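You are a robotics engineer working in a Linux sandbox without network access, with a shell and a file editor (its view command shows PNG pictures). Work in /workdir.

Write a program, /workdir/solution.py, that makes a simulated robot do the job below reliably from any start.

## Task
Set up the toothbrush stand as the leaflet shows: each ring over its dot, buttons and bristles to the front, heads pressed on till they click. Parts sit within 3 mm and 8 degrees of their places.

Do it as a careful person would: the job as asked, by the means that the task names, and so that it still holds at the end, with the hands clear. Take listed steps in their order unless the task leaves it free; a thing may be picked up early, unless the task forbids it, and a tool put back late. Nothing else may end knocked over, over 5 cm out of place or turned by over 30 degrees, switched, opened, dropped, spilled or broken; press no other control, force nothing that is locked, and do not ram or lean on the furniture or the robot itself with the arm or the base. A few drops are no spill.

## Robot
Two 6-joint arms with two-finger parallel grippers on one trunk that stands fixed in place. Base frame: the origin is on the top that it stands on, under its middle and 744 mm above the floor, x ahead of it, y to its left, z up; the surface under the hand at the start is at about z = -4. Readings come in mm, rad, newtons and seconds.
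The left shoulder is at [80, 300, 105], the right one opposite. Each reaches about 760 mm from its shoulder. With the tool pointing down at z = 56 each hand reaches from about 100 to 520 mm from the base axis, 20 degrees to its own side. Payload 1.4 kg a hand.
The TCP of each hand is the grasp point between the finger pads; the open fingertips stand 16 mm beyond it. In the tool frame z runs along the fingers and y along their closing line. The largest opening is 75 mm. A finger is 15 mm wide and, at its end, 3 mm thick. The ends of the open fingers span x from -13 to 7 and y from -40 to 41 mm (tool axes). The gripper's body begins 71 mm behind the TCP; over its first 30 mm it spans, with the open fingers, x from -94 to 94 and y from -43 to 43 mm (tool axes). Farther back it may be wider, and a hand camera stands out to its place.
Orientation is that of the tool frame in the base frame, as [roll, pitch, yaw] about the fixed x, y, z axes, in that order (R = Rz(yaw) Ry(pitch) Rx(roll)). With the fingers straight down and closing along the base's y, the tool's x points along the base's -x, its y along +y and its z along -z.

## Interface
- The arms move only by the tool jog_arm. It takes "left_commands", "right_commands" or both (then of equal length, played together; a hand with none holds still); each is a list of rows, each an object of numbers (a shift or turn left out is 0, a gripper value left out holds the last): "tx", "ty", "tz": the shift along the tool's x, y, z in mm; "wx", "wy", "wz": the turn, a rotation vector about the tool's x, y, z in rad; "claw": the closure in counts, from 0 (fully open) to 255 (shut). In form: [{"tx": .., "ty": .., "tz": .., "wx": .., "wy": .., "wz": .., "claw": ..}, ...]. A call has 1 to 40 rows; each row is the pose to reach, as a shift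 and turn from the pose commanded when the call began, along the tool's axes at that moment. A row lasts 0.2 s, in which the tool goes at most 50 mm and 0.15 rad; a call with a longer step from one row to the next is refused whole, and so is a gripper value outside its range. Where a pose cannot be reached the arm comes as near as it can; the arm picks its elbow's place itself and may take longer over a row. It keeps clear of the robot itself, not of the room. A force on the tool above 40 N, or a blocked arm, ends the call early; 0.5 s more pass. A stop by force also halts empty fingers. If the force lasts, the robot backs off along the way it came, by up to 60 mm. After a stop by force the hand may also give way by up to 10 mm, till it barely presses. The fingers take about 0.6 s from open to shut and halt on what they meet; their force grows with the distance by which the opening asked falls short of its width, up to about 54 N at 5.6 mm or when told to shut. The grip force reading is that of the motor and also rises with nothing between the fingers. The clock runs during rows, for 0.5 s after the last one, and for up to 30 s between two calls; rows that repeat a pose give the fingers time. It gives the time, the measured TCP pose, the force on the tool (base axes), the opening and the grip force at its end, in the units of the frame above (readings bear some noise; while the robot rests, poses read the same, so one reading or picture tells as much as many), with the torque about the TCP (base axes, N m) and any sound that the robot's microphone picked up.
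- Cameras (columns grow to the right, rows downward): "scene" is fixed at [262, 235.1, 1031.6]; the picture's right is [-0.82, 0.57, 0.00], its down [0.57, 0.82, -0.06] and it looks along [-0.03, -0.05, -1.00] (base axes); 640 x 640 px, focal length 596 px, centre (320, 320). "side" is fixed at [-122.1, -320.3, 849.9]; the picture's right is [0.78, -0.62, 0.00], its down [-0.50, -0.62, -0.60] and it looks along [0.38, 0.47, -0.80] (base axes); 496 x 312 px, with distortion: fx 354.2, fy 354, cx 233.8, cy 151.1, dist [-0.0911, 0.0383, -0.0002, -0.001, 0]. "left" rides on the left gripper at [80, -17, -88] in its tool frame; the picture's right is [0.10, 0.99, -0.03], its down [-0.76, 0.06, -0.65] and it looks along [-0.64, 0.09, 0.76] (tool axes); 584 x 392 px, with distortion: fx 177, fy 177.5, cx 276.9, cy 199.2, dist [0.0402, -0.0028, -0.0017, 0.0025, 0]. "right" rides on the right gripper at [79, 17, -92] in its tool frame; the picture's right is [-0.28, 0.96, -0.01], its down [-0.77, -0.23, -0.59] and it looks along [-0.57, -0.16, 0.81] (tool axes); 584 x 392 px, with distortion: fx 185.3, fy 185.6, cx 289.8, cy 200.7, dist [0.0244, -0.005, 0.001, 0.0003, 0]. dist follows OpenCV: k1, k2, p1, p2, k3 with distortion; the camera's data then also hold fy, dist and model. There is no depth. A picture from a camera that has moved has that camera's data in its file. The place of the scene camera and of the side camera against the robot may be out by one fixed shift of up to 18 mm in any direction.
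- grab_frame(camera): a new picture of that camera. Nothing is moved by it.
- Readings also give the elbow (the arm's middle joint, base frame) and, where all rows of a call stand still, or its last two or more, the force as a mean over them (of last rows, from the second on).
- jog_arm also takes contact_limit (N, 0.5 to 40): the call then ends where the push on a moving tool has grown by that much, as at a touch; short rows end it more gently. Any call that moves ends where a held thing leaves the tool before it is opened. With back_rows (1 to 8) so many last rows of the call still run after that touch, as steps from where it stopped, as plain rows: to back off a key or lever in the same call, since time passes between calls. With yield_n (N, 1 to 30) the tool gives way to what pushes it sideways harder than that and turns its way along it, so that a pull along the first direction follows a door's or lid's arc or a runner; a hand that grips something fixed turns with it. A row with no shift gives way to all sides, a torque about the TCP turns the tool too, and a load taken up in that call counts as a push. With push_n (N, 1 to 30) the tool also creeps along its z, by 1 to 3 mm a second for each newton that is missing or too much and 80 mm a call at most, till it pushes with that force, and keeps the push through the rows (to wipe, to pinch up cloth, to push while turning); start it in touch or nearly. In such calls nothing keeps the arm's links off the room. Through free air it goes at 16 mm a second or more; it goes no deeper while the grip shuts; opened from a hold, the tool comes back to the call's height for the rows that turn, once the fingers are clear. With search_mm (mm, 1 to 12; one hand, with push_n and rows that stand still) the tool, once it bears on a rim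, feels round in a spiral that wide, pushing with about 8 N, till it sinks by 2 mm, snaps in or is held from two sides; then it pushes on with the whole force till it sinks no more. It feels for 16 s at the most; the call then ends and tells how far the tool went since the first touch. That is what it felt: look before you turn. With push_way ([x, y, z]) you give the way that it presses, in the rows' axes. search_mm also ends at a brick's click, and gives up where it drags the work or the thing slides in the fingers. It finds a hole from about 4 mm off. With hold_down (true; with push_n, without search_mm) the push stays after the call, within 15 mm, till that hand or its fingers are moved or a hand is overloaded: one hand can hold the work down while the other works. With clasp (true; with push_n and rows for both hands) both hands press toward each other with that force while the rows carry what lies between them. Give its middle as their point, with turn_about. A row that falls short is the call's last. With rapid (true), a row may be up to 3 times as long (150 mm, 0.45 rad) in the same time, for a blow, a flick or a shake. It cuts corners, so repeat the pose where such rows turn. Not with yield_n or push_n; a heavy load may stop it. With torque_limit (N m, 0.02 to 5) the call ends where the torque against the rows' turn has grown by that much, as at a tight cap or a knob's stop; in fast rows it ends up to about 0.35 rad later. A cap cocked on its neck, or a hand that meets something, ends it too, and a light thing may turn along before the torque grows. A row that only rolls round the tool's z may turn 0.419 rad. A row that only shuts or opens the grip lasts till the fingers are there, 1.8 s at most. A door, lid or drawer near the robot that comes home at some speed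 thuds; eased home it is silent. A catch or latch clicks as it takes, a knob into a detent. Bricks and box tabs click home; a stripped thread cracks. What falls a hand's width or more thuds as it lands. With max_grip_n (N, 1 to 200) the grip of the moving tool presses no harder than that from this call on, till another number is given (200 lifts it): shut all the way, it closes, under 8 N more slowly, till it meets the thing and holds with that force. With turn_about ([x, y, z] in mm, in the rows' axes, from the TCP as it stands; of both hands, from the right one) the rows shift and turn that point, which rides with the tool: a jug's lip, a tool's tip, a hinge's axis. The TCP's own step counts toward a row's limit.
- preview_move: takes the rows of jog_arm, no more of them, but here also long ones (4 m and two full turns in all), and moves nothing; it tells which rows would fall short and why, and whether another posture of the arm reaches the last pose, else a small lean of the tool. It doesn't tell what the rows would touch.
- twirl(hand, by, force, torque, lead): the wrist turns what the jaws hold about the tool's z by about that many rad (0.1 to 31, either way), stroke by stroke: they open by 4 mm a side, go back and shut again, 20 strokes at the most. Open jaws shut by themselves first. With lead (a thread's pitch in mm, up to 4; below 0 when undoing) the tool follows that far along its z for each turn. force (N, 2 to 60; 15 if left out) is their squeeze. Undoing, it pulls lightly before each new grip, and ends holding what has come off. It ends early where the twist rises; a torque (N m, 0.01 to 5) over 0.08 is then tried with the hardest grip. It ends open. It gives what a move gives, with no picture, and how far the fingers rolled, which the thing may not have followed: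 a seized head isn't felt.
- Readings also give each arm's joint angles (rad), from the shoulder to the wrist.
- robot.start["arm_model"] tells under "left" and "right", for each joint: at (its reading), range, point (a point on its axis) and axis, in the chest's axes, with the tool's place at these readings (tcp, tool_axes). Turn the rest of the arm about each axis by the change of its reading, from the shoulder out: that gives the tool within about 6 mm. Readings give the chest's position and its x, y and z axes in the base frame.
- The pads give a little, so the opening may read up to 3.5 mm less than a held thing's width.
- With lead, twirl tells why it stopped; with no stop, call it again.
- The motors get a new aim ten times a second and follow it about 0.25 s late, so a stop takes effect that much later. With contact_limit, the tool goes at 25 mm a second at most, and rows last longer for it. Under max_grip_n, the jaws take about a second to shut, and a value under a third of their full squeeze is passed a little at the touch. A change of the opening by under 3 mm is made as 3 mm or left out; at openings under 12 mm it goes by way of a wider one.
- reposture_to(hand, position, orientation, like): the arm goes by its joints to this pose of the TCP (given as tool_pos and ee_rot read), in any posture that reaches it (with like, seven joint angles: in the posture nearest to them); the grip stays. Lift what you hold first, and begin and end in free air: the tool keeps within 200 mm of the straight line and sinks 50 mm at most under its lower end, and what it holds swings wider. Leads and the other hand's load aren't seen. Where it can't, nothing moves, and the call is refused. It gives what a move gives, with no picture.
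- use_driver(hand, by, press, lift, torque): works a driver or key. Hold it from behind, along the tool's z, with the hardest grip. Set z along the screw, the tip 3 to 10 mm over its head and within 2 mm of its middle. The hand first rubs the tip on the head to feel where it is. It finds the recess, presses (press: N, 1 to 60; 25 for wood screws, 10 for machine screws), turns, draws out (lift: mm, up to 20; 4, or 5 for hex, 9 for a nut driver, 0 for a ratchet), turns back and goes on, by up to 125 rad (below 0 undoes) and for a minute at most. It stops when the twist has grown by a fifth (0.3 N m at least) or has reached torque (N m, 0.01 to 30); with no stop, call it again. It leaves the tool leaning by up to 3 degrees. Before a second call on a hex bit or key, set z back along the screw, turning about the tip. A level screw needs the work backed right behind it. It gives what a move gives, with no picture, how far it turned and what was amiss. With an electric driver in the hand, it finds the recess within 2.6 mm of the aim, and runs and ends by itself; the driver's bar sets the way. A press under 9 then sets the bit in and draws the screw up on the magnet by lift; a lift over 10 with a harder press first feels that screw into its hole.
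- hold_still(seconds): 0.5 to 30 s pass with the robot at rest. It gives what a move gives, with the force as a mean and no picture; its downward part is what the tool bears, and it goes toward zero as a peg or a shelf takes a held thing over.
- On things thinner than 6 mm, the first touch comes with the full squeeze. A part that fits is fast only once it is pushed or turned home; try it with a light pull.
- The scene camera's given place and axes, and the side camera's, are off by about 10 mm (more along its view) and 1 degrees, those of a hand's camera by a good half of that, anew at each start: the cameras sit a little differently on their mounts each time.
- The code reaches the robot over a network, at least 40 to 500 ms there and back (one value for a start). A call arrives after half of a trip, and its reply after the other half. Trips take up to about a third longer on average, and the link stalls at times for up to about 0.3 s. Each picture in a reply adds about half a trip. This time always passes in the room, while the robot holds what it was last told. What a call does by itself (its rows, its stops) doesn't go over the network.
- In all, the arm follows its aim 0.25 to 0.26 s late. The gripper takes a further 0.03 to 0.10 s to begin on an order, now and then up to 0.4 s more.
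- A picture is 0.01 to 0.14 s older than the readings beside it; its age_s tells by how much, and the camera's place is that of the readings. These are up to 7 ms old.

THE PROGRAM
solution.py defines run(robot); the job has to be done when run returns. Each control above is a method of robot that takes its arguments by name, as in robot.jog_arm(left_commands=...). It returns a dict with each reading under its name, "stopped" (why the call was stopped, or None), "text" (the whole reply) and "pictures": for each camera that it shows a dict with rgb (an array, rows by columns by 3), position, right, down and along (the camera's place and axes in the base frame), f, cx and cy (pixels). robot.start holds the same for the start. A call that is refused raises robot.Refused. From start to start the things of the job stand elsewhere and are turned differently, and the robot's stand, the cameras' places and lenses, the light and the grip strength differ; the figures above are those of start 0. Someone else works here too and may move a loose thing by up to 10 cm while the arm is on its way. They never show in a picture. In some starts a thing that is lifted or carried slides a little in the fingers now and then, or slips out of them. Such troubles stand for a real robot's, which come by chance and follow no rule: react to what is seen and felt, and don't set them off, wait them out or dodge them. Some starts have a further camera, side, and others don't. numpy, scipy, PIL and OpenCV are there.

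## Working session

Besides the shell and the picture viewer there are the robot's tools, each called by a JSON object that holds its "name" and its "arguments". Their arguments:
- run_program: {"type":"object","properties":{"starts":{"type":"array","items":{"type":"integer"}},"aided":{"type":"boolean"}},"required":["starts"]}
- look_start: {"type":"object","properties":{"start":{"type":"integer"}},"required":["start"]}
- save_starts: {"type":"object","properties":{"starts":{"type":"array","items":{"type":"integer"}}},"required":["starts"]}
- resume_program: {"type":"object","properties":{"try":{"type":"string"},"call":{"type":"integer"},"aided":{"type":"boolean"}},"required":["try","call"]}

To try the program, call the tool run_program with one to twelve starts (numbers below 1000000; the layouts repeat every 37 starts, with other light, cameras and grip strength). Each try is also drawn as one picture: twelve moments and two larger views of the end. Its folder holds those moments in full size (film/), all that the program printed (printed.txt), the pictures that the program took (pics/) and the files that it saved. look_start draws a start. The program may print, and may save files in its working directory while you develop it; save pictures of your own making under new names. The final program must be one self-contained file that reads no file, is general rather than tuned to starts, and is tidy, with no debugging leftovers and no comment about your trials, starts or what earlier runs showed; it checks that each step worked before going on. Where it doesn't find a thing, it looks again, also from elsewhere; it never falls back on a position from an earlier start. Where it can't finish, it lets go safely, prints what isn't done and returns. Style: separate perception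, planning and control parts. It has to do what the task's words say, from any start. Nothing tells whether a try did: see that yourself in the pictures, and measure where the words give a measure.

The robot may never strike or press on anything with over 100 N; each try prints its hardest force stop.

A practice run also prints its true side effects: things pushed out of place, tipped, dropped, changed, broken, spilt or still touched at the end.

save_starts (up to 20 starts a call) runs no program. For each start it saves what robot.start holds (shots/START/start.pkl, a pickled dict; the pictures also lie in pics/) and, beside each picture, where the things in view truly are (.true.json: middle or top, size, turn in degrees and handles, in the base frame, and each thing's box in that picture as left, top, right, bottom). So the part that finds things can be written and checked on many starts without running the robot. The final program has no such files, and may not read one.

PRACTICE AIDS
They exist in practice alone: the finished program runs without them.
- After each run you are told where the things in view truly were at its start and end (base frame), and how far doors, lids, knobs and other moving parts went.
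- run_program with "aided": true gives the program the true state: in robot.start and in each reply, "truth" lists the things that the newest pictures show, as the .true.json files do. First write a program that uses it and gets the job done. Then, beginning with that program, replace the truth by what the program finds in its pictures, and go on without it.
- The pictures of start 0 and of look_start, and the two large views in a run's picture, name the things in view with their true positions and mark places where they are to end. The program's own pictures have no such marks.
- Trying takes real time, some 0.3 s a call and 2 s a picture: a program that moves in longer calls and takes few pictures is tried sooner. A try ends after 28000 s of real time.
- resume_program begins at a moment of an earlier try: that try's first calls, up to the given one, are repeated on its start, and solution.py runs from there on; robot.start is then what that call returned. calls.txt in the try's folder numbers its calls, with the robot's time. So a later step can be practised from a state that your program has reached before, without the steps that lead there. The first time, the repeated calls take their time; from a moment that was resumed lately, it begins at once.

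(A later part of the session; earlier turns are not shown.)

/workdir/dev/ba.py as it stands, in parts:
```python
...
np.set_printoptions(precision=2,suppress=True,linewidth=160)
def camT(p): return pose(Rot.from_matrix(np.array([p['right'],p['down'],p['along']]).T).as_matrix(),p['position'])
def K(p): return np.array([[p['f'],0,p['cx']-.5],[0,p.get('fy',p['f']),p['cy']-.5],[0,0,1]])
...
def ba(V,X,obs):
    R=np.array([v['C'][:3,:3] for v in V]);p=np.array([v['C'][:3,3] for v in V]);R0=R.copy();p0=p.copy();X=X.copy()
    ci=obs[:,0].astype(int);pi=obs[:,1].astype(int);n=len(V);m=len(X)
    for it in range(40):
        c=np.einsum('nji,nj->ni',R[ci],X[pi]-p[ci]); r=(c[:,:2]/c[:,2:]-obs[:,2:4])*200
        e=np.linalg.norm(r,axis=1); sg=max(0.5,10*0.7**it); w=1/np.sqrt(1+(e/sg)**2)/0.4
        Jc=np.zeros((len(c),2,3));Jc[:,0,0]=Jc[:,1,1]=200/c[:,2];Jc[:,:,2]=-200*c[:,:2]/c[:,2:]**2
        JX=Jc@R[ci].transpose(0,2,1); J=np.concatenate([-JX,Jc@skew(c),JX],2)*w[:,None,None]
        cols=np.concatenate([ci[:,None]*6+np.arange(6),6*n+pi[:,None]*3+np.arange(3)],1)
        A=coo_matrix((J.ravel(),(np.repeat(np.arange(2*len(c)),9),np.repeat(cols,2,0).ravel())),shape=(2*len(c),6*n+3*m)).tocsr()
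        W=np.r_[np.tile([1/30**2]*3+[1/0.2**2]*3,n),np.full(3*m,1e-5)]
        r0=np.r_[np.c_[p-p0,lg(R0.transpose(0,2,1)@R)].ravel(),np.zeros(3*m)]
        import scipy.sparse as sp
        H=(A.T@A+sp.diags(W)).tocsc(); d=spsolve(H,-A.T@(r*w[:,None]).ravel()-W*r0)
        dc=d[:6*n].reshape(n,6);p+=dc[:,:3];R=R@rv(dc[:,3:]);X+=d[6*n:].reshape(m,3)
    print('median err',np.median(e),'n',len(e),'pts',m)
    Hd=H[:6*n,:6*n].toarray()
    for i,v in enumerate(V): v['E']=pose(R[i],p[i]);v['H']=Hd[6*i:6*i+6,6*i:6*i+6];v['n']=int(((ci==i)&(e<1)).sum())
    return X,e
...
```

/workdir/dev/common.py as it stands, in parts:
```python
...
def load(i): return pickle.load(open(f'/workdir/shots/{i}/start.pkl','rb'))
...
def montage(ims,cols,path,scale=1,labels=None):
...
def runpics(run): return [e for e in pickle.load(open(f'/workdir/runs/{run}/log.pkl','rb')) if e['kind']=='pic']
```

View /workdir/pics/a.png

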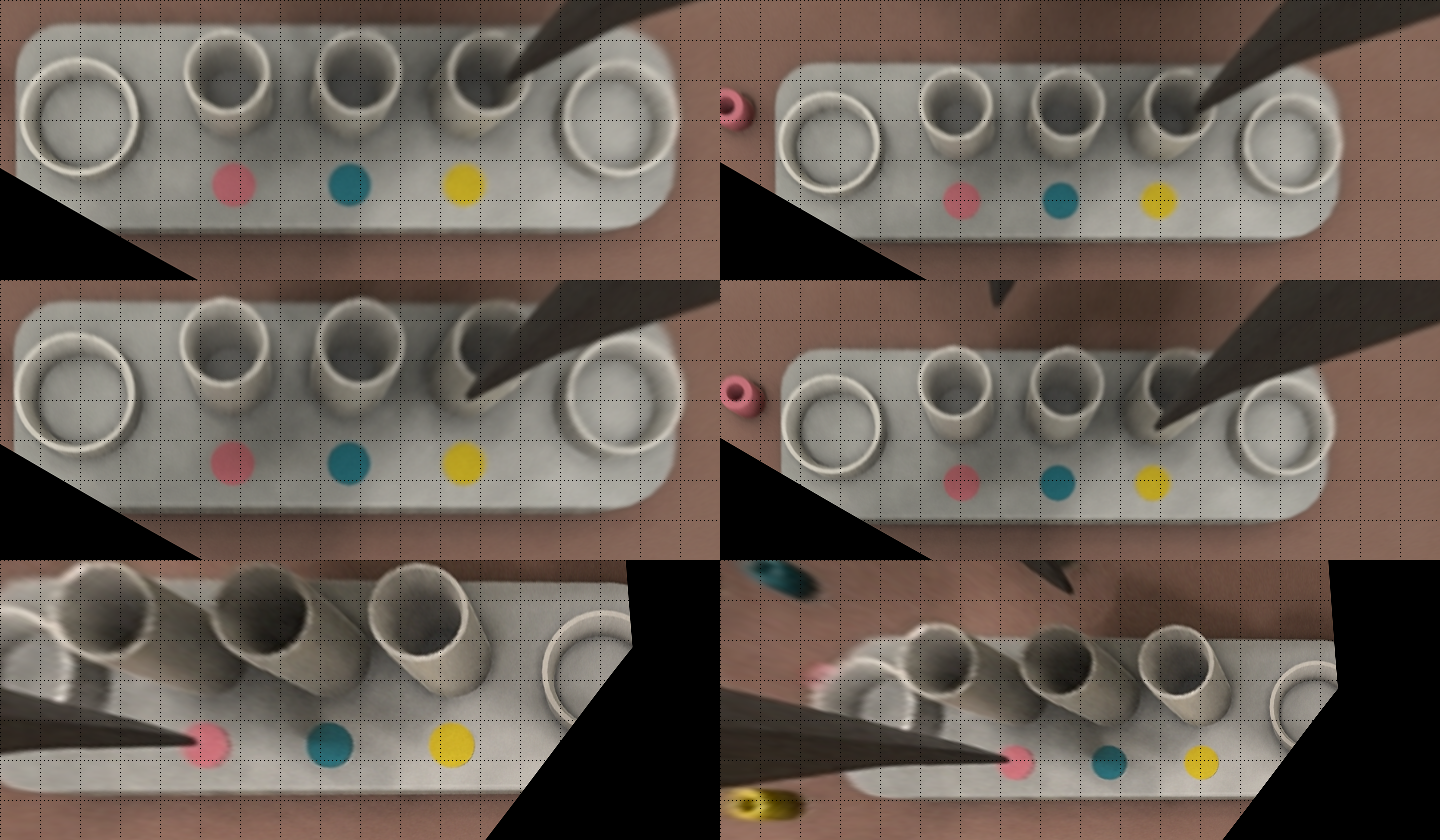

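```bash
cd /workdir; mkdir -p src; cat > src/00_base.py <<'E'
"""Sets up the toothbrush stand: handles, rings, heads, covers and cups, in the leaflet's order.

Lengths are in mm and angles in rad. A pose is a 4x4 matrix in the base frame.
"""
import itertools
from dataclasses import dataclass, field

import cv2
import numpy as np
from scipy import ndimage
from scipy.sparse import coo_matrix
from scipy.sparse.csgraph import connected_components
from scipy.spatial.transform import Rotation

HANDS = ("left", "right")
UP = np.array([0.0, 0.0, 1.0])


class Trouble(Exception):
    """A step did not work out."""


# ======================================================================================
# Geometry
# ======================================================================================

def axis_turn(axis, angle):
    """Rotation matrices about a coordinate axis; the angle may be an array."""
    angle = np.asarray(angle, float)
    i, j = (axis + 1) % 3, (axis + 2) % 3
    out = np.zeros(angle.shape + (3, 3))
    out[..., axis, axis] = 1
    out[..., i, i] = out[..., j, j] = np.cos(angle)
    out[..., j, i] = np.sin(angle)
    out[..., i, j] = -np.sin(angle)
    return out


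def rot_x(angle):
    return axis_turn(0, angle)


def rot_y(angle):
    return axis_turn(1, angle)


def rot_z(angle):
    return axis_turn(2, angle)


def rot_exp(vector):
    return Rotation.from_rotvec(np.array(vector, float)).as_matrix()


def rot_log(matrix):
    return Rotation.from_matrix(matrix).as_rotvec()


def make_pose(rotation=np.eye(3), position=(0, 0, 0)):
    rotation, position = np.asarray(rotation), np.asarray(position, float)
    out = np.zeros(np.broadcast_shapes(rotation.shape[:-2], position.shape[:-1]) + (4, 4))
    out[..., :3, :3], out[..., :3, 3], out[..., 3, 3] = rotation, position, 1
    return out


def invert(pose):
    return np.linalg.inv(pose)


def apply(pose, points):
    return np.asarray(points, float) @ pose[:3, :3].T + pose[:3, 3]


def unapply(pose, points):
    return (np.asarray(points, float) - pose[:3, 3]) @ pose[:3, :3]


def shifted(pose, shift):
    return make_pose(pose[..., :3, :3], pose[..., :3, 3] + shift)


def turned_about(point, vector):
    """The motion that turns by a rotation vector about a point."""
    rotation = rot_exp(vector)
    return make_pose(rotation, point - rotation @ point)


def blend(first, second, shares):
    """Poses on the straight way between two poses."""
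    shares = np.asarray(shares, float)[:, None]
    turn = rot_log(first[:3, :3].T @ second[:3, :3])
    return make_pose(first[:3, :3] @ rot_exp(shares * turn),
                     first[:3, 3] + shares * (second[:3, 3] - first[:3, 3]))


def norm(vectors):
    return np.linalg.norm(vectors, axis=-1)


def unit(vectors):
    return vectors / np.maximum(norm(vectors), 1e-9)[..., None]


def wrap(angle):
    return (angle + np.pi) % (2 * np.pi) - np.pi


def heading(vector):
    return np.arctan2(vector[..., 1], vector[..., 0])


def swing(source, target):
    """The shortest rotation vector that takes one direction to another."""
    cross = np.cross(source, target)
    return unit(cross) * np.arctan2(norm(cross), np.dot(source, target))


def circle(radius, height, angles):
    return np.stack(np.broadcast_arrays(radius * np.cos(angles), radius * np.sin(angles), height), -1)


def around(count):
    return (np.arange(count) + 0.5) * 2 * np.pi / count


class Kinematics:
    """One arm as its motors see it: base yaw, three pitch joints, wrist yaw and roll."""

    LINK_MASSES = (1.5, 1.0, 0.5, 1.0)

    def __init__(self, start, hand):
        model = start["arm_model"][hand]
        chest = np.array(start["chest position"])
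        points, at = np.array(model["point"]) + chest, model["at"]
        forearm = points[4] - points[3]
        side_axis = np.array(model["axis"][5])
        wrist = points[5] + side_axis * ((points[6] - points[5]) @ side_axis)
        self.base = np.array([points[0, 0], points[0, 1], points[1, 2]])
        self.lengths = (norm((points[1] - points[0])[:2]), norm(points[3] - points[1]),
                        norm(forearm), norm(wrist - points[4]))
        self.bend = at[1] + at[3] - np.arctan2(norm(forearm[:2]), forearm[2])
        self.tip = np.array(model["tool_axes"]) @ (np.array(model["tcp"]) + chest - wrist)
        ranges = np.array(model["range"])
        self.limits = np.array([sorted(ranges[0] * np.sign(model["axis"][0][2])), ranges[1], ranges[3],
                                ranges[4], ranges[5] - np.pi / 2, ranges[6]])

    def frames(self, q):
        """A point on each joint's axis, the axes and the tool's pose."""
        q = np.moveaxis(np.asarray(q, float), -1, 0)
        yaw = rot_z(q[0])
        shoulder = self.base + yaw[..., 0] * self.lengths[0]
        elbow = shoulder + (yaw @ rot_y(q[1]))[..., 2] * self.lengths[1]
        knuckle = elbow + (yaw @ rot_y(q[1] + q[2] - self.bend))[..., 2] * self.lengths[2]
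        pitch = yaw @ rot_y(q[1] + q[2] + q[3])
        wrist = knuckle + pitch[..., 2] * self.lengths[3]
        tool = pitch @ rot_x(q[4]) @ rot_z(q[5])
        points = np.stack([np.broadcast_to(self.base, wrist.shape), shoulder, elbow, knuckle, wrist, wrist], -2)
        axes = np.stack([yaw[..., 2], yaw[..., 1], yaw[..., 1], yaw[..., 1], pitch[..., 0], tool[..., 2]], -2)
        return points, axes, make_pose(tool, wrist + tool @ self.tip)

    def pose(self, q):
        return self.frames(q)[2]

    def solve(self, pose):
        """Joint angles for tool poses; NaN where they are out of reach."""
        offset, upper, fore, link = self.lengths
        wrist = pose[..., :3, 3] - pose[..., :3, :3] @ self.tip - self.base
        yaw = heading(wrist)
        local = rot_z(-yaw) @ pose[..., :3, :3]
        side = -np.arcsin(np.clip(local[..., 1, 2], -1, 1))
        pitch = np.arctan2(local[..., 0, 2], local[..., 2, 2]) % (2 * np.pi)
        roll = heading((rot_x(-side) @ rot_y(-pitch) @ local)[..., 0])
        out = norm(wrist[..., :2]) - offset - link * np.sin(pitch)
        up = wrist[..., 2] - link * np.cos(pitch)
        cosine = (out ** 2 + up ** 2 - upper ** 2 - fore ** 2) / (2 * upper * fore)
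        fold = np.arccos(np.where(abs(cosine) < 1, cosine, np.nan))
        lift = np.arctan2(out, up) - np.arctan2(fore * np.sin(fold), upper + fore * cosine)
        return np.stack([yaw, lift, fold + self.bend, pitch - lift - fold - self.bend, side, roll], -1)

    def slack(self, q):
        """How far postures are from the nearest joint limit or from full stretch."""
        room = np.minimum(q - self.limits[:, 0], self.limits[:, 1] - q).min(-1)
        return np.nan_to_num(np.minimum(room, q[..., 2] - self.bend - 0.25), nan=-1.0)

    def gravity(self, q):
        """Rough torques of the arm's own weight on its joints, in N m."""
        points, axes, tool = self.frames(q)
        centres = [(points[1] + points[2]) / 2, (points[2] + points[3]) / 2,
                   (points[3] + 3 * points[4]) / 4, points[4] + tool[:3, :3] @ [6, 0, 52]]
        torques = np.zeros(6)
        for last, mass, centre in zip((2, 3, 4, 6), self.LINK_MASSES, centres):
            moments = np.cross(centre - points[:last], -9.81e-3 * mass * UP)
            torques[:last] += (axes[:last] * moments).sum(1)
        return torques
E
cat > src/20_camera.py <<'E'


# ======================================================================================
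# Perception: cameras and their calibration
# ======================================================================================

class View:
    """A picture with the lens and the pose of the camera that took it."""

    def __init__(self, name, picture):
        self.name = name
        self.rgb = np.ascontiguousarray(picture["rgb"], dtype=np.uint8)
        self.focal = np.array([picture["f"], picture.get("fy", picture["f"])], float)
        self.centre = np.array([picture["cx"], picture["cy"]], float) - 0.5
        self.distortion = np.array(picture.get("dist", np.zeros(5)), float)
        axes = np.array([picture["right"], picture["down"], picture["along"]]).T
        self.pose = make_pose(Rotation.from_matrix(axes).as_matrix(), picture["position"])
        self.size = np.array(self.rgb.shape[1::-1])
        self.blocked = np.zeros(self.rgb.shape[:2], bool)
        self.posture = None
        self.tool = None

    @property
    def eye(self):
        return self.pose[:3, 3]

    def project(self, points):
        local = unapply(self.pose, points)
        flat = local[..., :2] / np.maximum(local[..., 2:], 1e-3)
        widest = 0.65 * norm(self.size / self.focal)
        flat = flat * np.minimum(1, widest / np.maximum(norm(flat), 1e-9))[..., None]
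        x, y = flat[..., 0], flat[..., 1]
        k1, k2, p1, p2, k3 = self.distortion
        r = x * x + y * y
        gain = 1 + r * (k1 + r * (k2 + r * k3))
        bent = np.stack([x * gain + 2 * p1 * x * y + p2 * (r + 2 * x * x),
                         y * gain + p1 * (r + 2 * y * y) + 2 * p2 * x * y], -1)
        return bent * self.focal + self.centre

    def straighten(self, pixels):
        """Pixels as coordinates on the undistorted plane at unit depth."""
        bent = (np.asarray(pixels, float).reshape(-1, 1, 2) - self.centre) / self.focal
        stop = (cv2.TERM_CRITERIA_COUNT, 20, 0)
        return cv2.undistortPointsIter(bent, np.eye(3), self.distortion, None, None, stop)[:, 0]

    def rays(self, pixels):
        flat = self.straighten(pixels)
        return unit(np.c_[flat, np.ones(len(flat))]) @ self.pose[:3, :3].T

    def on_level(self, pixels, height):
        rays = self.rays(pixels)
        return self.eye + rays * ((height - self.eye[2]) / np.minimum(rays[:, 2:], -1e-3))

    def shows(self, pixels, margin=2):
        """Which pixels lie inside the picture and clear of the robot."""
        inside = ((pixels >= margin) & (pixels <= self.size - 1 - margin)).all(-1)
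        return inside & ~self.lookup(self.blocked, pixels)

    def lookup(self, image, pixels):
        index = np.clip(np.rint(pixels), 0, self.size - 1).astype(int)
        return image[index[..., 1], index[..., 0]]

    def colours(self, pixels):
        """Colours between pixels, for a two-dimensional array of places."""
        pixels = pixels.astype(np.float32)
        return cv2.remap(self.rgb.astype(np.float32), pixels[..., 0], pixels[..., 1], cv2.INTER_CUBIC,
                         borderMode=cv2.BORDER_REPLICATE)

    def pixel_size(self, point):
        return max(unapply(self.pose, point)[2], 20.0) / self.focal[0]


@dataclass
class Posture:
    """Joint readings, and how far the commands pull ahead of them."""
    joints: np.ndarray
    pull: np.ndarray


class ArmCalibration:
    """Where an arm's fingers and camera truly are for given joint readings.

    The values are the joints' offsets, their sag per N m, their backlash, the error of the
    camera's mount and that of the arm's foot.
    """

    EXPECTED = np.r_[np.zeros(6), 1e-3 * np.array([0, 0.6, 1.5, 5, 8, 0, -2.8, -0.6, -0.5, -0.5, -1.7, -1.2]),
                     np.zeros(12)]
    SPREAD = np.r_[1e-3 * np.array([8, 8, 10, 25, 25, 25, 0.01, 0.4, 1, 4, 8, 1, 0.7, 0.3, 0.3, 0.5, 0.6, 0.5]),
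                   5, 5, 10, 0.012, 0.012, 0.012, 3, 3, 2, 0.004, 0.004, 0.001]
    SCATTER = 1e-3 * np.array([1.2, 0.6, 0.7, 1.2, 1.2, 1.2])
    REST_PULL = 1e-3 * np.array([0, -1, 1, -2, 0, 0])

    def __init__(self, kinematics, mount):
        self.kinematics = kinematics
        self.stated_mount = mount
        self.values = self.EXPECTED.copy()
        self.grip = np.eye(4)

    @property
    def mount(self):
        return self.stated_mount @ make_pose(rot_exp(self.values[21:24]), self.values[18:21])

    @property
    def foot(self):
        base = self.kinematics.base
        return shifted(turned_about(base, self.values[27:30]), self.values[24:27])

    def joint_terms(self, posture):
        side = np.clip((posture.pull - self.REST_PULL) / 0.004, -1, 1)
        return np.hstack([np.eye(6), np.diag(self.kinematics.gravity(posture.joints)), np.diag(side)])

    def true_joints(self, posture):
        return posture.joints + self.joint_terms(posture) @ self.values[:18]

    def tool_at(self, joints):
        return self.foot @ self.kinematics.pose(joints) @ self.grip

    def joints_for(self, tool):
        return self.kinematics.solve(invert(self.foot) @ tool @ invert(self.grip))

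    def camera_in_tool(self):
        return invert(self.grip) @ self.mount

    def camera_with_slopes(self, posture, scatter):
        """The camera's pose, and its shift and turn per calibration value and per joint."""
        points, axes, flange = self.kinematics.frames(self.true_joints(posture) + scatter)
        camera = self.foot @ flange @ self.mount
        eye, rotation = camera[:3, 3], camera[:3, :3]
        by_joint = np.vstack([np.cross(axes, eye - points).T, axes.T])
        by_foot = np.eye(6)
        by_foot[:3, 3:] = np.cross(np.eye(3), eye - self.kinematics.base).T
        by_value = np.hstack([by_joint @ self.joint_terms(posture), np.kron(np.eye(2), rotation), by_foot])
        return camera, by_value, by_joint


def match_features(views):
    """Picture features, as rows of view index and undistorted place, and pairs that look alike."""
    sift = cv2.SIFT_create(nfeatures=900, contrastThreshold=0.02, enable_precise_upscale=True)
    features, looks = [], []
    for index, view in enumerate(views):
        free = cv2.erode((~view.blocked).astype(np.uint8), np.ones((11, 11)))
        keys, look = sift.detectAndCompute(cv2.cvtColor(view.rgb, cv2.COLOR_RGB2GRAY), free)
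        if len(keys) > 10:
            features.append(np.c_[np.full(len(keys), index), view.straighten([key.pt for key in keys])])
            looks.append(np.sqrt(look / look.sum(1, keepdims=True)))
    firsts = np.cumsum([0] + [len(look) for look in looks])
    pairs = []
    for i, j in itertools.combinations(range(len(looks)), 2):
        likeness = looks[i] @ looks[j].T
        rows, best = np.arange(len(likeness)), likeness.argmax(1)
        top = likeness[rows, best]
        mutual = top >= likeness.max(0)[best]
        likeness[rows, best] = 0
        good = mutual & (1 - top < 0.45 * (1 - likeness.max(1)))
        pairs.append(np.c_[rows[good] + firsts[i], best[good] + firsts[j]])
    return np.vstack(features), np.vstack(pairs)


def link_tracks(views, features, pairs, tolerance):
    """Landmarks from those pairs whose rays meet; returns sightings, their landmarks and the places."""
    owner = features[:, 0].astype(int)
    poses = np.array([view.pose for view in views])[owner]
    eyes = poses[:, :3, 3]
    rays = unit(np.einsum("nij,nj->ni", poses[:, :3, :3], np.c_[features[:, 1:], np.ones(len(owner))]))
    a, b = pairs.T
    baseline = unit(eyes[b] - eyes[a])
    miss = abs((unit(np.cross(baseline, rays[a])) * rays[b]).sum(1))
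    converge = ((rays[a] - rays[b]) * baseline).sum(1) > -tolerance
    a, b = pairs[(miss < tolerance) & converge].T
    count, track = connected_components(coo_matrix((np.ones(len(a)), (a, b)), (len(owner),) * 2), False)
    across = np.eye(3) - rays[:, :, None] * rays[:, None, :]
    normal, right = np.zeros((count, 3, 3)), np.zeros((count, 3))
    np.add.at(normal, track, across)
    np.add.at(right, track, np.einsum("nij,nj->ni", across, eyes))
    places = np.linalg.solve(normal + 1e-9 * np.eye(3), right[..., None])[..., 0]
    sizes = np.bincount(track)
    agrees = norm(unit(places[track] - eyes) - rays) < 2 * tolerance
    sound = (np.bincount(track, agrees) >= np.maximum(3, 0.7 * sizes))
    sound &= np.linalg.eigvalsh(normal)[:, 0] > 0.003 * sizes
    keep = sound[track] & agrees & (norm(places[track] - eyes) > 60)
    used, track = np.unique(track[keep], return_inverse=True)
    return features[keep], track, places[used]


def adjust_bundle(views, calibrations, sightings, track, places, scatter, first_width):
    """Fits calibration values, each picture's joint scatter and the landmarks to the sightings."""
    owner, count, marks = sightings[:, 0].astype(int), len(views), len(places)
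    size = len(ArmCalibration.EXPECTED)
    focal = np.array([view.focal[0] for view in views])[owner, None]
    prior = 1 / np.r_[np.tile(ArmCalibration.SPREAD, 2), np.tile(ArmCalibration.SCATTER, count)] ** 2
    for width in np.maximum(first_width * 0.7 ** np.arange(14), 0.5):
        chain = np.zeros((6 * count, len(prior)))
        for i, view in enumerate(views):
            view.pose, by_value, by_joint = calibrations[view.name].camera_with_slopes(view.posture, scatter[i])
            first = size * HANDS.index(view.name)
            chain[6 * i:6 * i + 6, first:first + size] = by_value
            chain[6 * i:6 * i + 6, 2 * size + 6 * i:2 * size + 6 * i + 6] = by_joint
        poses = np.array([view.pose for view in views])[owner]
        offsets = places[track] - poses[:, :3, 3]
        local = np.einsum("nji,nj->ni", poses[:, :3, :3], offsets)
        depth = np.maximum(local[:, 2:], 20)
        errors = (local[:, :2] / depth - sightings[:, 1:]) * focal
        weights = 1 / (1 + (norm(errors) / width) ** 2) / max(width, 0.6) ** 2
        lens = np.concatenate([np.broadcast_to(np.eye(2), (len(local), 2, 2)), -(local[:, :2] / depth)[..., None]], 2)
        by_place = (lens * (focal / depth)[..., None]) @ poses[:, :3, :3].transpose(0, 2, 1)
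        slopes = np.concatenate([-by_place, np.cross(by_place, offsets[:, None]), by_place], 2)
        blocks = slopes.transpose(0, 2, 1) @ slopes * weights[:, None, None]
        pulls = np.einsum("nki,nk,n->ni", slopes, errors, weights)
        own, mixed = np.zeros((count, 6, 6)), np.zeros((count, marks, 6, 3))
        mark_blocks = np.tile(1e-5 * np.eye(3), (marks, 1, 1))
        view_pull, mark_pull = np.zeros((count, 6)), np.zeros((marks, 3))
        np.add.at(own, owner, blocks[:, :6, :6])
        np.add.at(mixed, (owner, track), blocks[:, :6, 6:])
        np.add.at(mark_blocks, track, blocks[:, 6:, 6:])
        np.add.at(view_pull, owner, pulls[:, :6])
        np.add.at(mark_pull, track, pulls[:, 6:])
        mark_inverse = np.linalg.inv(mark_blocks)
        scaled = (mixed @ mark_inverse).transpose(0, 2, 1, 3).reshape(6 * count, -1)
        mixed = mixed.transpose(0, 2, 1, 3).reshape(6 * count, -1)
        reduced = block_diag(*own) - scaled @ mixed.T
        strain = np.concatenate([calibrations[hand].values - ArmCalibration.EXPECTED for hand in HANDS]
                                + [scatter.ravel()])
        step = -np.linalg.solve(chain.T @ reduced @ chain + np.diag(prior),
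                                chain.T @ (view_pull.ravel() - scaled @ mark_pull.ravel()) + prior * strain)
        mark_pull += (mixed.T @ (chain @ step)).reshape(-1, 3)
        places -= np.einsum("nij,nj->ni", mark_inverse, mark_pull)
        for k, hand in enumerate(HANDS):
            calibrations[hand].values += step[k * size:(k + 1) * size]
        scatter += step[2 * size:].reshape(-1, 6)
    return norm(errors)


def calibrate_arms(views, calibrations):
    """Calibrates both arms from hand pictures of the still scene; returns the sound landmarks."""
    features, pairs = match_features(views)
    scatter = np.zeros((len(views), 6))
    for tolerance, width in ((0.07, 10.0), (0.012, 2.0), (0.006, 0.5)):
        sightings, track, places = link_tracks(views, features, pairs, tolerance)
        errors = adjust_bundle(views, calibrations, sightings, track, places, scatter, width)
    debug("calibration", len(places), len(errors), np.median(errors), scatter.std(0) * 1e3)
    return places[np.bincount(track, errors < 0.8) >= 4]
E
sed -i 's/^from scipy import ndimage/from scipy import ndimage\nfrom scipy.linalg import block_diag/' src/00_base.py
cat > dev/lib.py <<'E'
"dev: loads all src parts into one namespace"
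import glob,sys,os
sys.path.insert(0,'/workdir/dev')
from common import *
np.set_printoptions(precision=2,suppress=True,linewidth=170)
def debug(*a,**k): print(*a)
for _f in sorted(glob.glob('/workdir/src/*.py')): exec(compile(open(_f).read(),_f,'exec'))
def rd(r,h): return make_pose(Rotation.from_euler('xyz',r[h+'_ee_rot']).as_matrix(),r[h+'_tool_pos'])
def oldviews(run):
    s=load(int(run.split('start')[1])); cal={}
    for h in HANDS: cal[h]=ArmCalibration(Kinematics(s,h),invert(rd(s,h))@View(h,s['pictures'][h]).pose)
    V=[]
    for e in runpics(run):
        if e['cam'] not in HANDS: continue
        v=View(e['cam'],e['pic']); k=cal[v.name].kinematics; q=k.solve(v.pose@invert(cal[v.name].stated_mount))
        v.posture=Posture(q,k.solve(e['cmd'])-q); v.width=e['state'][v.name+'_gripper_width']; V.append(v)
    for h in HANDS:
        m=np.percentile([v.rgb.mean(2) for v in V if v.name==h],60,axis=0)<85
        for v in V:
            if v.name==h: v.blocked=m
    return V,cal
E
cd dev; cat > t1.py <<'E'
from lib import *
import time
for run in sys.argv[1:]:
    V,cal=oldviews(run); t=time.time(); X=calibrate_arms(V,cal); print(time.time()-t)
    for h in HANDS:
        v=cal[h].values; print(h,'off',v[:6]*1e3,'sag',v[6:12]*1e3,'back',v[12:18]*1e3,'\n  mount',v[18:21],v[21:24]*1e3,'foot',v[24:27],v[27:]*1e3)
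    pickle.dump(([v.pose for v in V],{h:cal[h].values for h in HANDS},X),open(f'cal_{run}.pkl','wb'))
E
python t1.py 005_start0 005_start2
```

```text
calibration 2522 25366 0.29476143401151567 [1.07 0.21 0.24 0.51 0.6  0.56]
13.779852151870728
left off [ -8.54   3.33  -3.02 -21.68 -27.06 -12.88] sag [ 0.    0.65  0.6   5.9  16.95  0.02] back [-3.02 -0.44 -0.43 -0.42 -1.46 -1.05] 
  mount [-0.03 -6.06  1.68] [11.32 -4.79 -6.44] foot [-2.75 -0.78  0.6 ] [-1.54  4.9  -0.13]
right off [-3.2  14.23 -9.02  5.5  -5.36 10.98] sag [ 0.    0.76  1.05  7.73 27.56 -0.04] back [-2.82 -0.71 -0.37 -0.26 -1.41 -0.99] 
  mount [ -0.91   0.18 -10.89] [4.85 3.31 7.17] foot [ 2.75  0.78 -0.6 ] [ 0.1  -4.9  -0.05]
calibration 2557 28220 0.304907248448135 [0.98 0.23 0.22 0.43 0.59 0.48]
14.820313453674316
left off [ -8.72  -0.77  -3.72 -32.67  -8.77  13.73] sag [ 0.    0.71  0.87  4.56 16.86  0.02] back [-2.69 -0.54 -0.42 -0.5  -1.45 -1.07] 
  mount [-5.45 -0.84 16.22] [ 3.79 -6.7   3.52] foot [-4.23 -1.72  0.29] [-1.88  3.7  -0.14]
right off [ -9.32   3.29   0.56  10.32  -2.05 -32.23] sag [ 0.    0.74  1.46  6.83 21.78  0.  ] back [-2.51 -0.71 -0.36 -0.14 -1.3  -1.17] 
  mount [ 0.16  0.52 -2.61] [ 4.86  0.75 -8.01] foot [ 4.23  1.72 -0.29] [ 1.18 -3.7  -0.15]
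```

```bash
cd /workdir; cat > src/22_edges.py <<'E'


# ======================================================================================
# Perception: fitting outlines to the edges in pictures
# ======================================================================================

def find_edges(view, points, tangents, reach):
    """Looks across projected outline points for the nearest strong edge.

    Returns the edges' pixels, the directions of the search and a weight for each.
    """
    pixels = view.project(points)
    along = unit(view.project(points + 0.1 * tangents) - pixels)
    across = along[:, ::-1] * [1, -1]
    steps = np.arange(-np.ceil(2 * reach) - 2, np.ceil(2 * reach) + 3) / 2
    line = pixels[:, None] + steps[:, None] * across[:, None]
    strips = view.colours(np.hstack([line + side * along[:, None] for side in (-0.8, 0, 0.8)]))
    profile = strips.reshape(len(points), 3, len(steps), 3).mean(1)
    slope = norm(profile[:, 2:] - profile[:, :-2])
    before, here, after, steps = slope[:, :-2], slope[:, 1:-1], slope[:, 2:], steps[2:-2]
    score = np.sqrt(here) * ((here >= before) & (here > after)) * np.exp(-0.5 * (steps / reach) ** 2)
    pick = np.arange(len(points)), score.argmax(1)
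    before, here, after = before[pick], here[pick], after[pick]
    offset = steps[pick[1]] + np.clip(0.25 * (after - before) / np.maximum(2 * here - before - after, 1e-6), -0.3, 0.3)
    weight = (score[pick] > 0) * view.shows(pixels) * np.clip((here - 4) / 14, 0, 1)
    return pixels + offset[:, None] * across, across, weight
E
cd dev; cat >> lib.py <<'E'
from scipy.optimize import least_squares
def calviews(run):
    V,cal=oldviews(run); P,vals,X=pickle.load(open(f'/workdir/dev/cal_{run}.pkl','rb'))
    for v,p in zip(V,P): v.pose=p; v.blocked=ndimage.binary_dilation(v.blocked,iterations=4)
    for h in HANDS: cal[h].values=vals[h]
    return V,cal,X
def dimfit(model,x0,views,reaches=(6,4,3,2,1.5,1.5,1.2),sig=None):
    "model(dict,view)->points,tangents,visible"
    names=list(x0); x=np.array([x0[n] for n in names],float); xs=x.copy(); sg=np.array([(sig or {}).get(n,30) for n in names])
    for reach in reaches:
        ob=[]
        for v in views:
            p,t,vis=model(dict(zip(names,x)),v); e,a,w=find_edges(v,p,t,reach); ob.append((v,e,a,np.sqrt(w*vis)))
        f=lambda x:np.concatenate([(((v.project(model(dict(zip(names,x)),v)[0])-e)*a).sum(1)*w)[w>0] for v,e,a,w in ob]+[np.repeat((x-xs)/sg/10,100)])
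        r=least_squares(f,x,loss='cauchy',f_scale=reach/4,max_nfev=10); x=r.x
    print('med',np.median(abs(r.fun[:-100*len(x)])),len(r.fun)-100*len(x),{n:round(float(a),2) for n,a in zip(names,x)})
    return dict(zip(names,x))
def overlay(v,pts,size=500,pad=8,extra=()):
    u=v.project(pts); ok=((u>0)&(u<v.size)).all(1); u0=u[ok] if ok.any() else np.array([[0,0],v.size])
    c=(u0.min(0)+u0.max(0))/2; h=(u0.max(0)-u0.min(0)).max()/2+pad; s=size/(2*h)*(-1 if v.name in HANDS else 1)
    M=np.array([[s,0,size/2-s*c[0]],[0,s,size/2-s*c[1]]]); im=cv2.warpAffine(v.rgb,M,(size,size),flags=cv2.INTER_CUBIC)
    for uu,col in [(u,(0,255,0))]+[(v.project(e),(255,0,0)) for e in extra]:
        for p in uu*s+M[:,2]: cv2.circle(im,(int(p[0]*8),int(p[1]*8)),7,col,-1,cv2.LINE_AA,3)
    return im
E
cat > t2.py <<'E'
from lib import *
def stand(d,v):
    S=make_pose(rot_x(d['rx']/1e3)@rot_y(d['ry']/1e3)@rot_z(np.radians(d['yaw'])),[d['x'],d['y'],d['z']]); e=unapply(S,v.eye); P=[];T=[];W=[]
    def circ(x,y,r,z,n,vis=None):
        a=around(n); P.append(circle(r,z,a)+[x,y,0]); T.append(circle(1,0,a+np.pi/2)); f=unit(e[:2]-[x,y])@np.array([np.cos(a),np.sin(a)]); W.append(np.ones(n) if vis is None else vis(f))
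    for k in(-1,0,1):
        circ(k*d['pitch'],d['doty'],d['dotr'],0,20); circ(k*d['pitch'],d['sy'],d['sr'],d['sz'],28); circ(k*d['pitch'],d['sy'],d['sr0'],0,28,lambda f:f>0.3)
    for k in(-1,1): circ(k*d['cx'],d['cy'],d['cr'],d['cz'],36)
    for k in(-1,1):
        x=np.linspace(-125,125,30); P.append(np.c_[x,x*0+k*d['w']/2,x*0]);T.append(np.tile([1,0,0],(30,1)));W.append(np.ones(30))
        x=np.linspace(-20,20,8); P.append(np.c_[x*0+k*d['l']/2,x,x*0]);T.append(np.tile([0,1,0],(8,1)));W.append(np.ones(8))
    return apply(S,np.vstack(P)),np.vstack(T)@S[:3,:3].T,np.concatenate(W)
ims=[]
for run,c,s in[('005_start0',dict(x=277,y=99,z=19,yaw=-97),1),('005_start2',dict(x=304,y=68,z=13,yaw=-100),.954)]:
    V,cal,X=calviews(run); ks=[32,33,34,35,68,69,70]; U=[V[k] for k in ks]
    dims={k:v*s for k,v in dict(pitch=56,doty=-28,dotr=10,sy=12,sr=18.5,sr0=18.5,sz=26,cx=124,cy=0,cr=28,cz=8,w=100,l=324).items()}
    d=dimfit(lambda a,v:stand({**a,**dims},v),dict(c,rx=0,ry=0),U,(10,8,6,4,3))
    d=dimfit(stand,{**d,**dims},U,(3,3,2,1.5,1.2))
    ims+=[overlay(v,stand(d,v)[0],700)[130:570] for v in (V[34],V[69])]
montage(ims,2,'a.png')
E
python t2.py
```

```text
med 0.7193873085618436 1956 {'x': 277.89, 'y': 99.05, 'z': 19.71, 'yaw': -97.5, 'rx': -2.84, 'ry': 37.14}
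med 0.24855734232609894 1920 {'x': 277.65, 'y': 99.24, 'z': 19.95, 'yaw': -97.34, 'rx': -1.92, 'ry': 20.71, 'pitch': 55.86, 'doty': -28.16, 'dotr': 10.36, 'sy': 14.12, 'sr': 16.95, 'sr0': 19.35, 'sz': 22.25, 'cx': 125.78, 'cy': 0.69, 'cr': 27.14, 'cz': 8.04, 'w': 98.56, 'l': 319.88}
med 0.6925444711225626 1667 {'x': 304.6, 'y': 65.84, 'z': 14.17, 'yaw': -100.77, 'rx': -1.83, 'ry': 35.02}
med 0.2798624643721791 1670 {'x': 304.42, 'y': 66.04, 'z': 14.33, 'yaw': -100.68, 'rx': 0.06, 'ry': 20.88, 'pitch': 53.37, 'doty': -26.95, 'dotr': 9.89, 'sy': 13.09, 'sr': 16.2, 'sr0': 18.27, 'sz': 21.58, 'cx': 120.27, 'cy': 0.6, 'cr': 26.05, 'cz': 7.55, 'w': 94.25, 'l': 305.7}
```

View /workdir/pics/a.png

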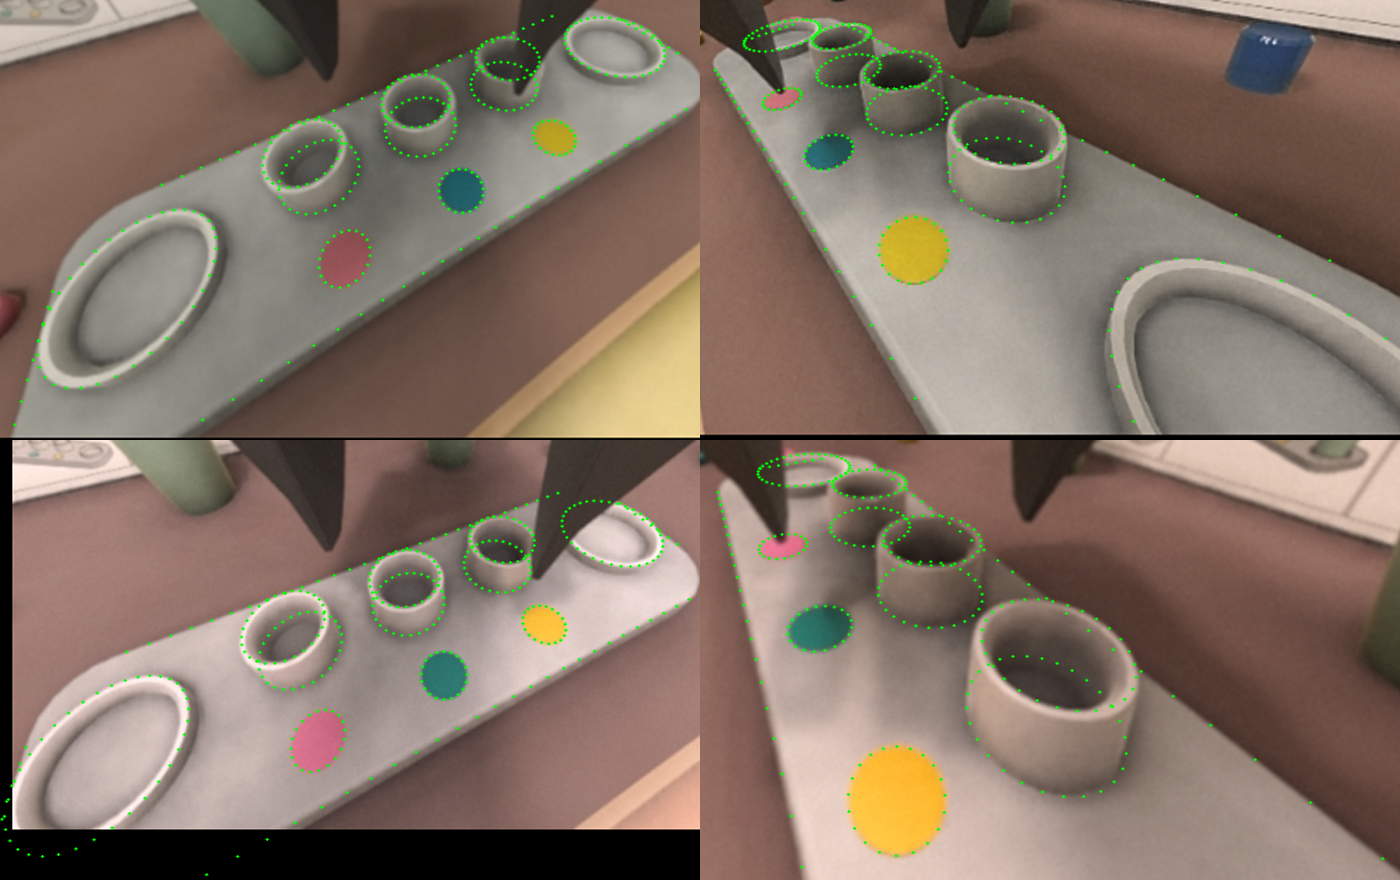

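```bash
cd /workdir/dev; cat >> lib.py <<'E'
def sideview(v,base,w,z0,z1,res=0.25,grid=10,axis=UP):
    base=np.array(base,float); t=unit(np.cross(base-v.eye,axis)); x,z=np.meshgrid(np.arange(-w,w,res),np.arange(z1,z0,-res))
    im=np.clip(v.colours(v.project(base+x[...,None]*t+z[...,None]*axis)),0,255).astype(np.uint8)
    for zz in np.arange(np.ceil(z0/grid)*grid,z1,grid):
        r=min(int(round((z1-zz)/res)),len(im)-1); im[r,::4]=(0,255,0); cv2.putText(im,str(int(zz)),(0,r),0,0.35,(0,255,0),1)
    for xx in np.arange(np.ceil(-w/grid)*grid,w,grid): im[::4,int(round((xx+w)/res))]=(0,255,0)
    return im
E
cat > t3.py <<'E'
from lib import *
V,cal,X=calviews('005_start0'); ims=[]
H=[(272,417,5),(347,407,5),(421,398,5)]
for h in H:
    sc=[]
    for k,v in enumerate(V):
        u=v.project(np.array(h)+np.arange(0,160,10)[:,None]*UP); ok=v.shows(u)&(unapply(v.pose,h)[2]>0); sc.append((norm(np.diff(u,axis=0))*ok[1:]).sum())
    ks=np.argsort(sc)[::-1][:3]; print(ks,[np.degrees(heading(V[k].eye-h)) for k in ks]); ims+=[sideview(V[k],h,22,-10,165) for k in ks]
montage(ims,9,'a.png')
ims=[]
for run in ['005_start0','005_start2']:
    V,cal,X=calviews(run)
    for h in HANDS:
        m=np.mean([v.rgb for v in V if v.name==h],0); ims.append((255*(m/255)**0.55).astype(np.uint8)[130:,20:540])
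        v=[v for v in V if v.name==h][0]; v.pose=cal[h].mount
        for p in v.project(np.array([[x,y,z] for y in(-37.5,37.5) for x,z in[(0,0),(0,16),(7,0),(-13,0)]])): cv2.circle(ims[-1],(int(round(p[0]-20)),int(round(p[1]-130))),1,(255,0,0),-1)
montage(ims,2,'b.png',scale=1.5)
E
python t3.py
```

```text
[77 74 73] [np.float64(-114.74914438017869), np.float64(-142.65960826987146), np.float64(-142.2097131795716)]
[80 77 76] [np.float64(-123.50093829850404), np.float64(-151.91294251428963), np.float64(-151.50433740448145)]
[80 29 77] [np.float64(-157.1211407897148), np.float64(-144.44025507825384), np.float64(-165.23040205091428)]
```

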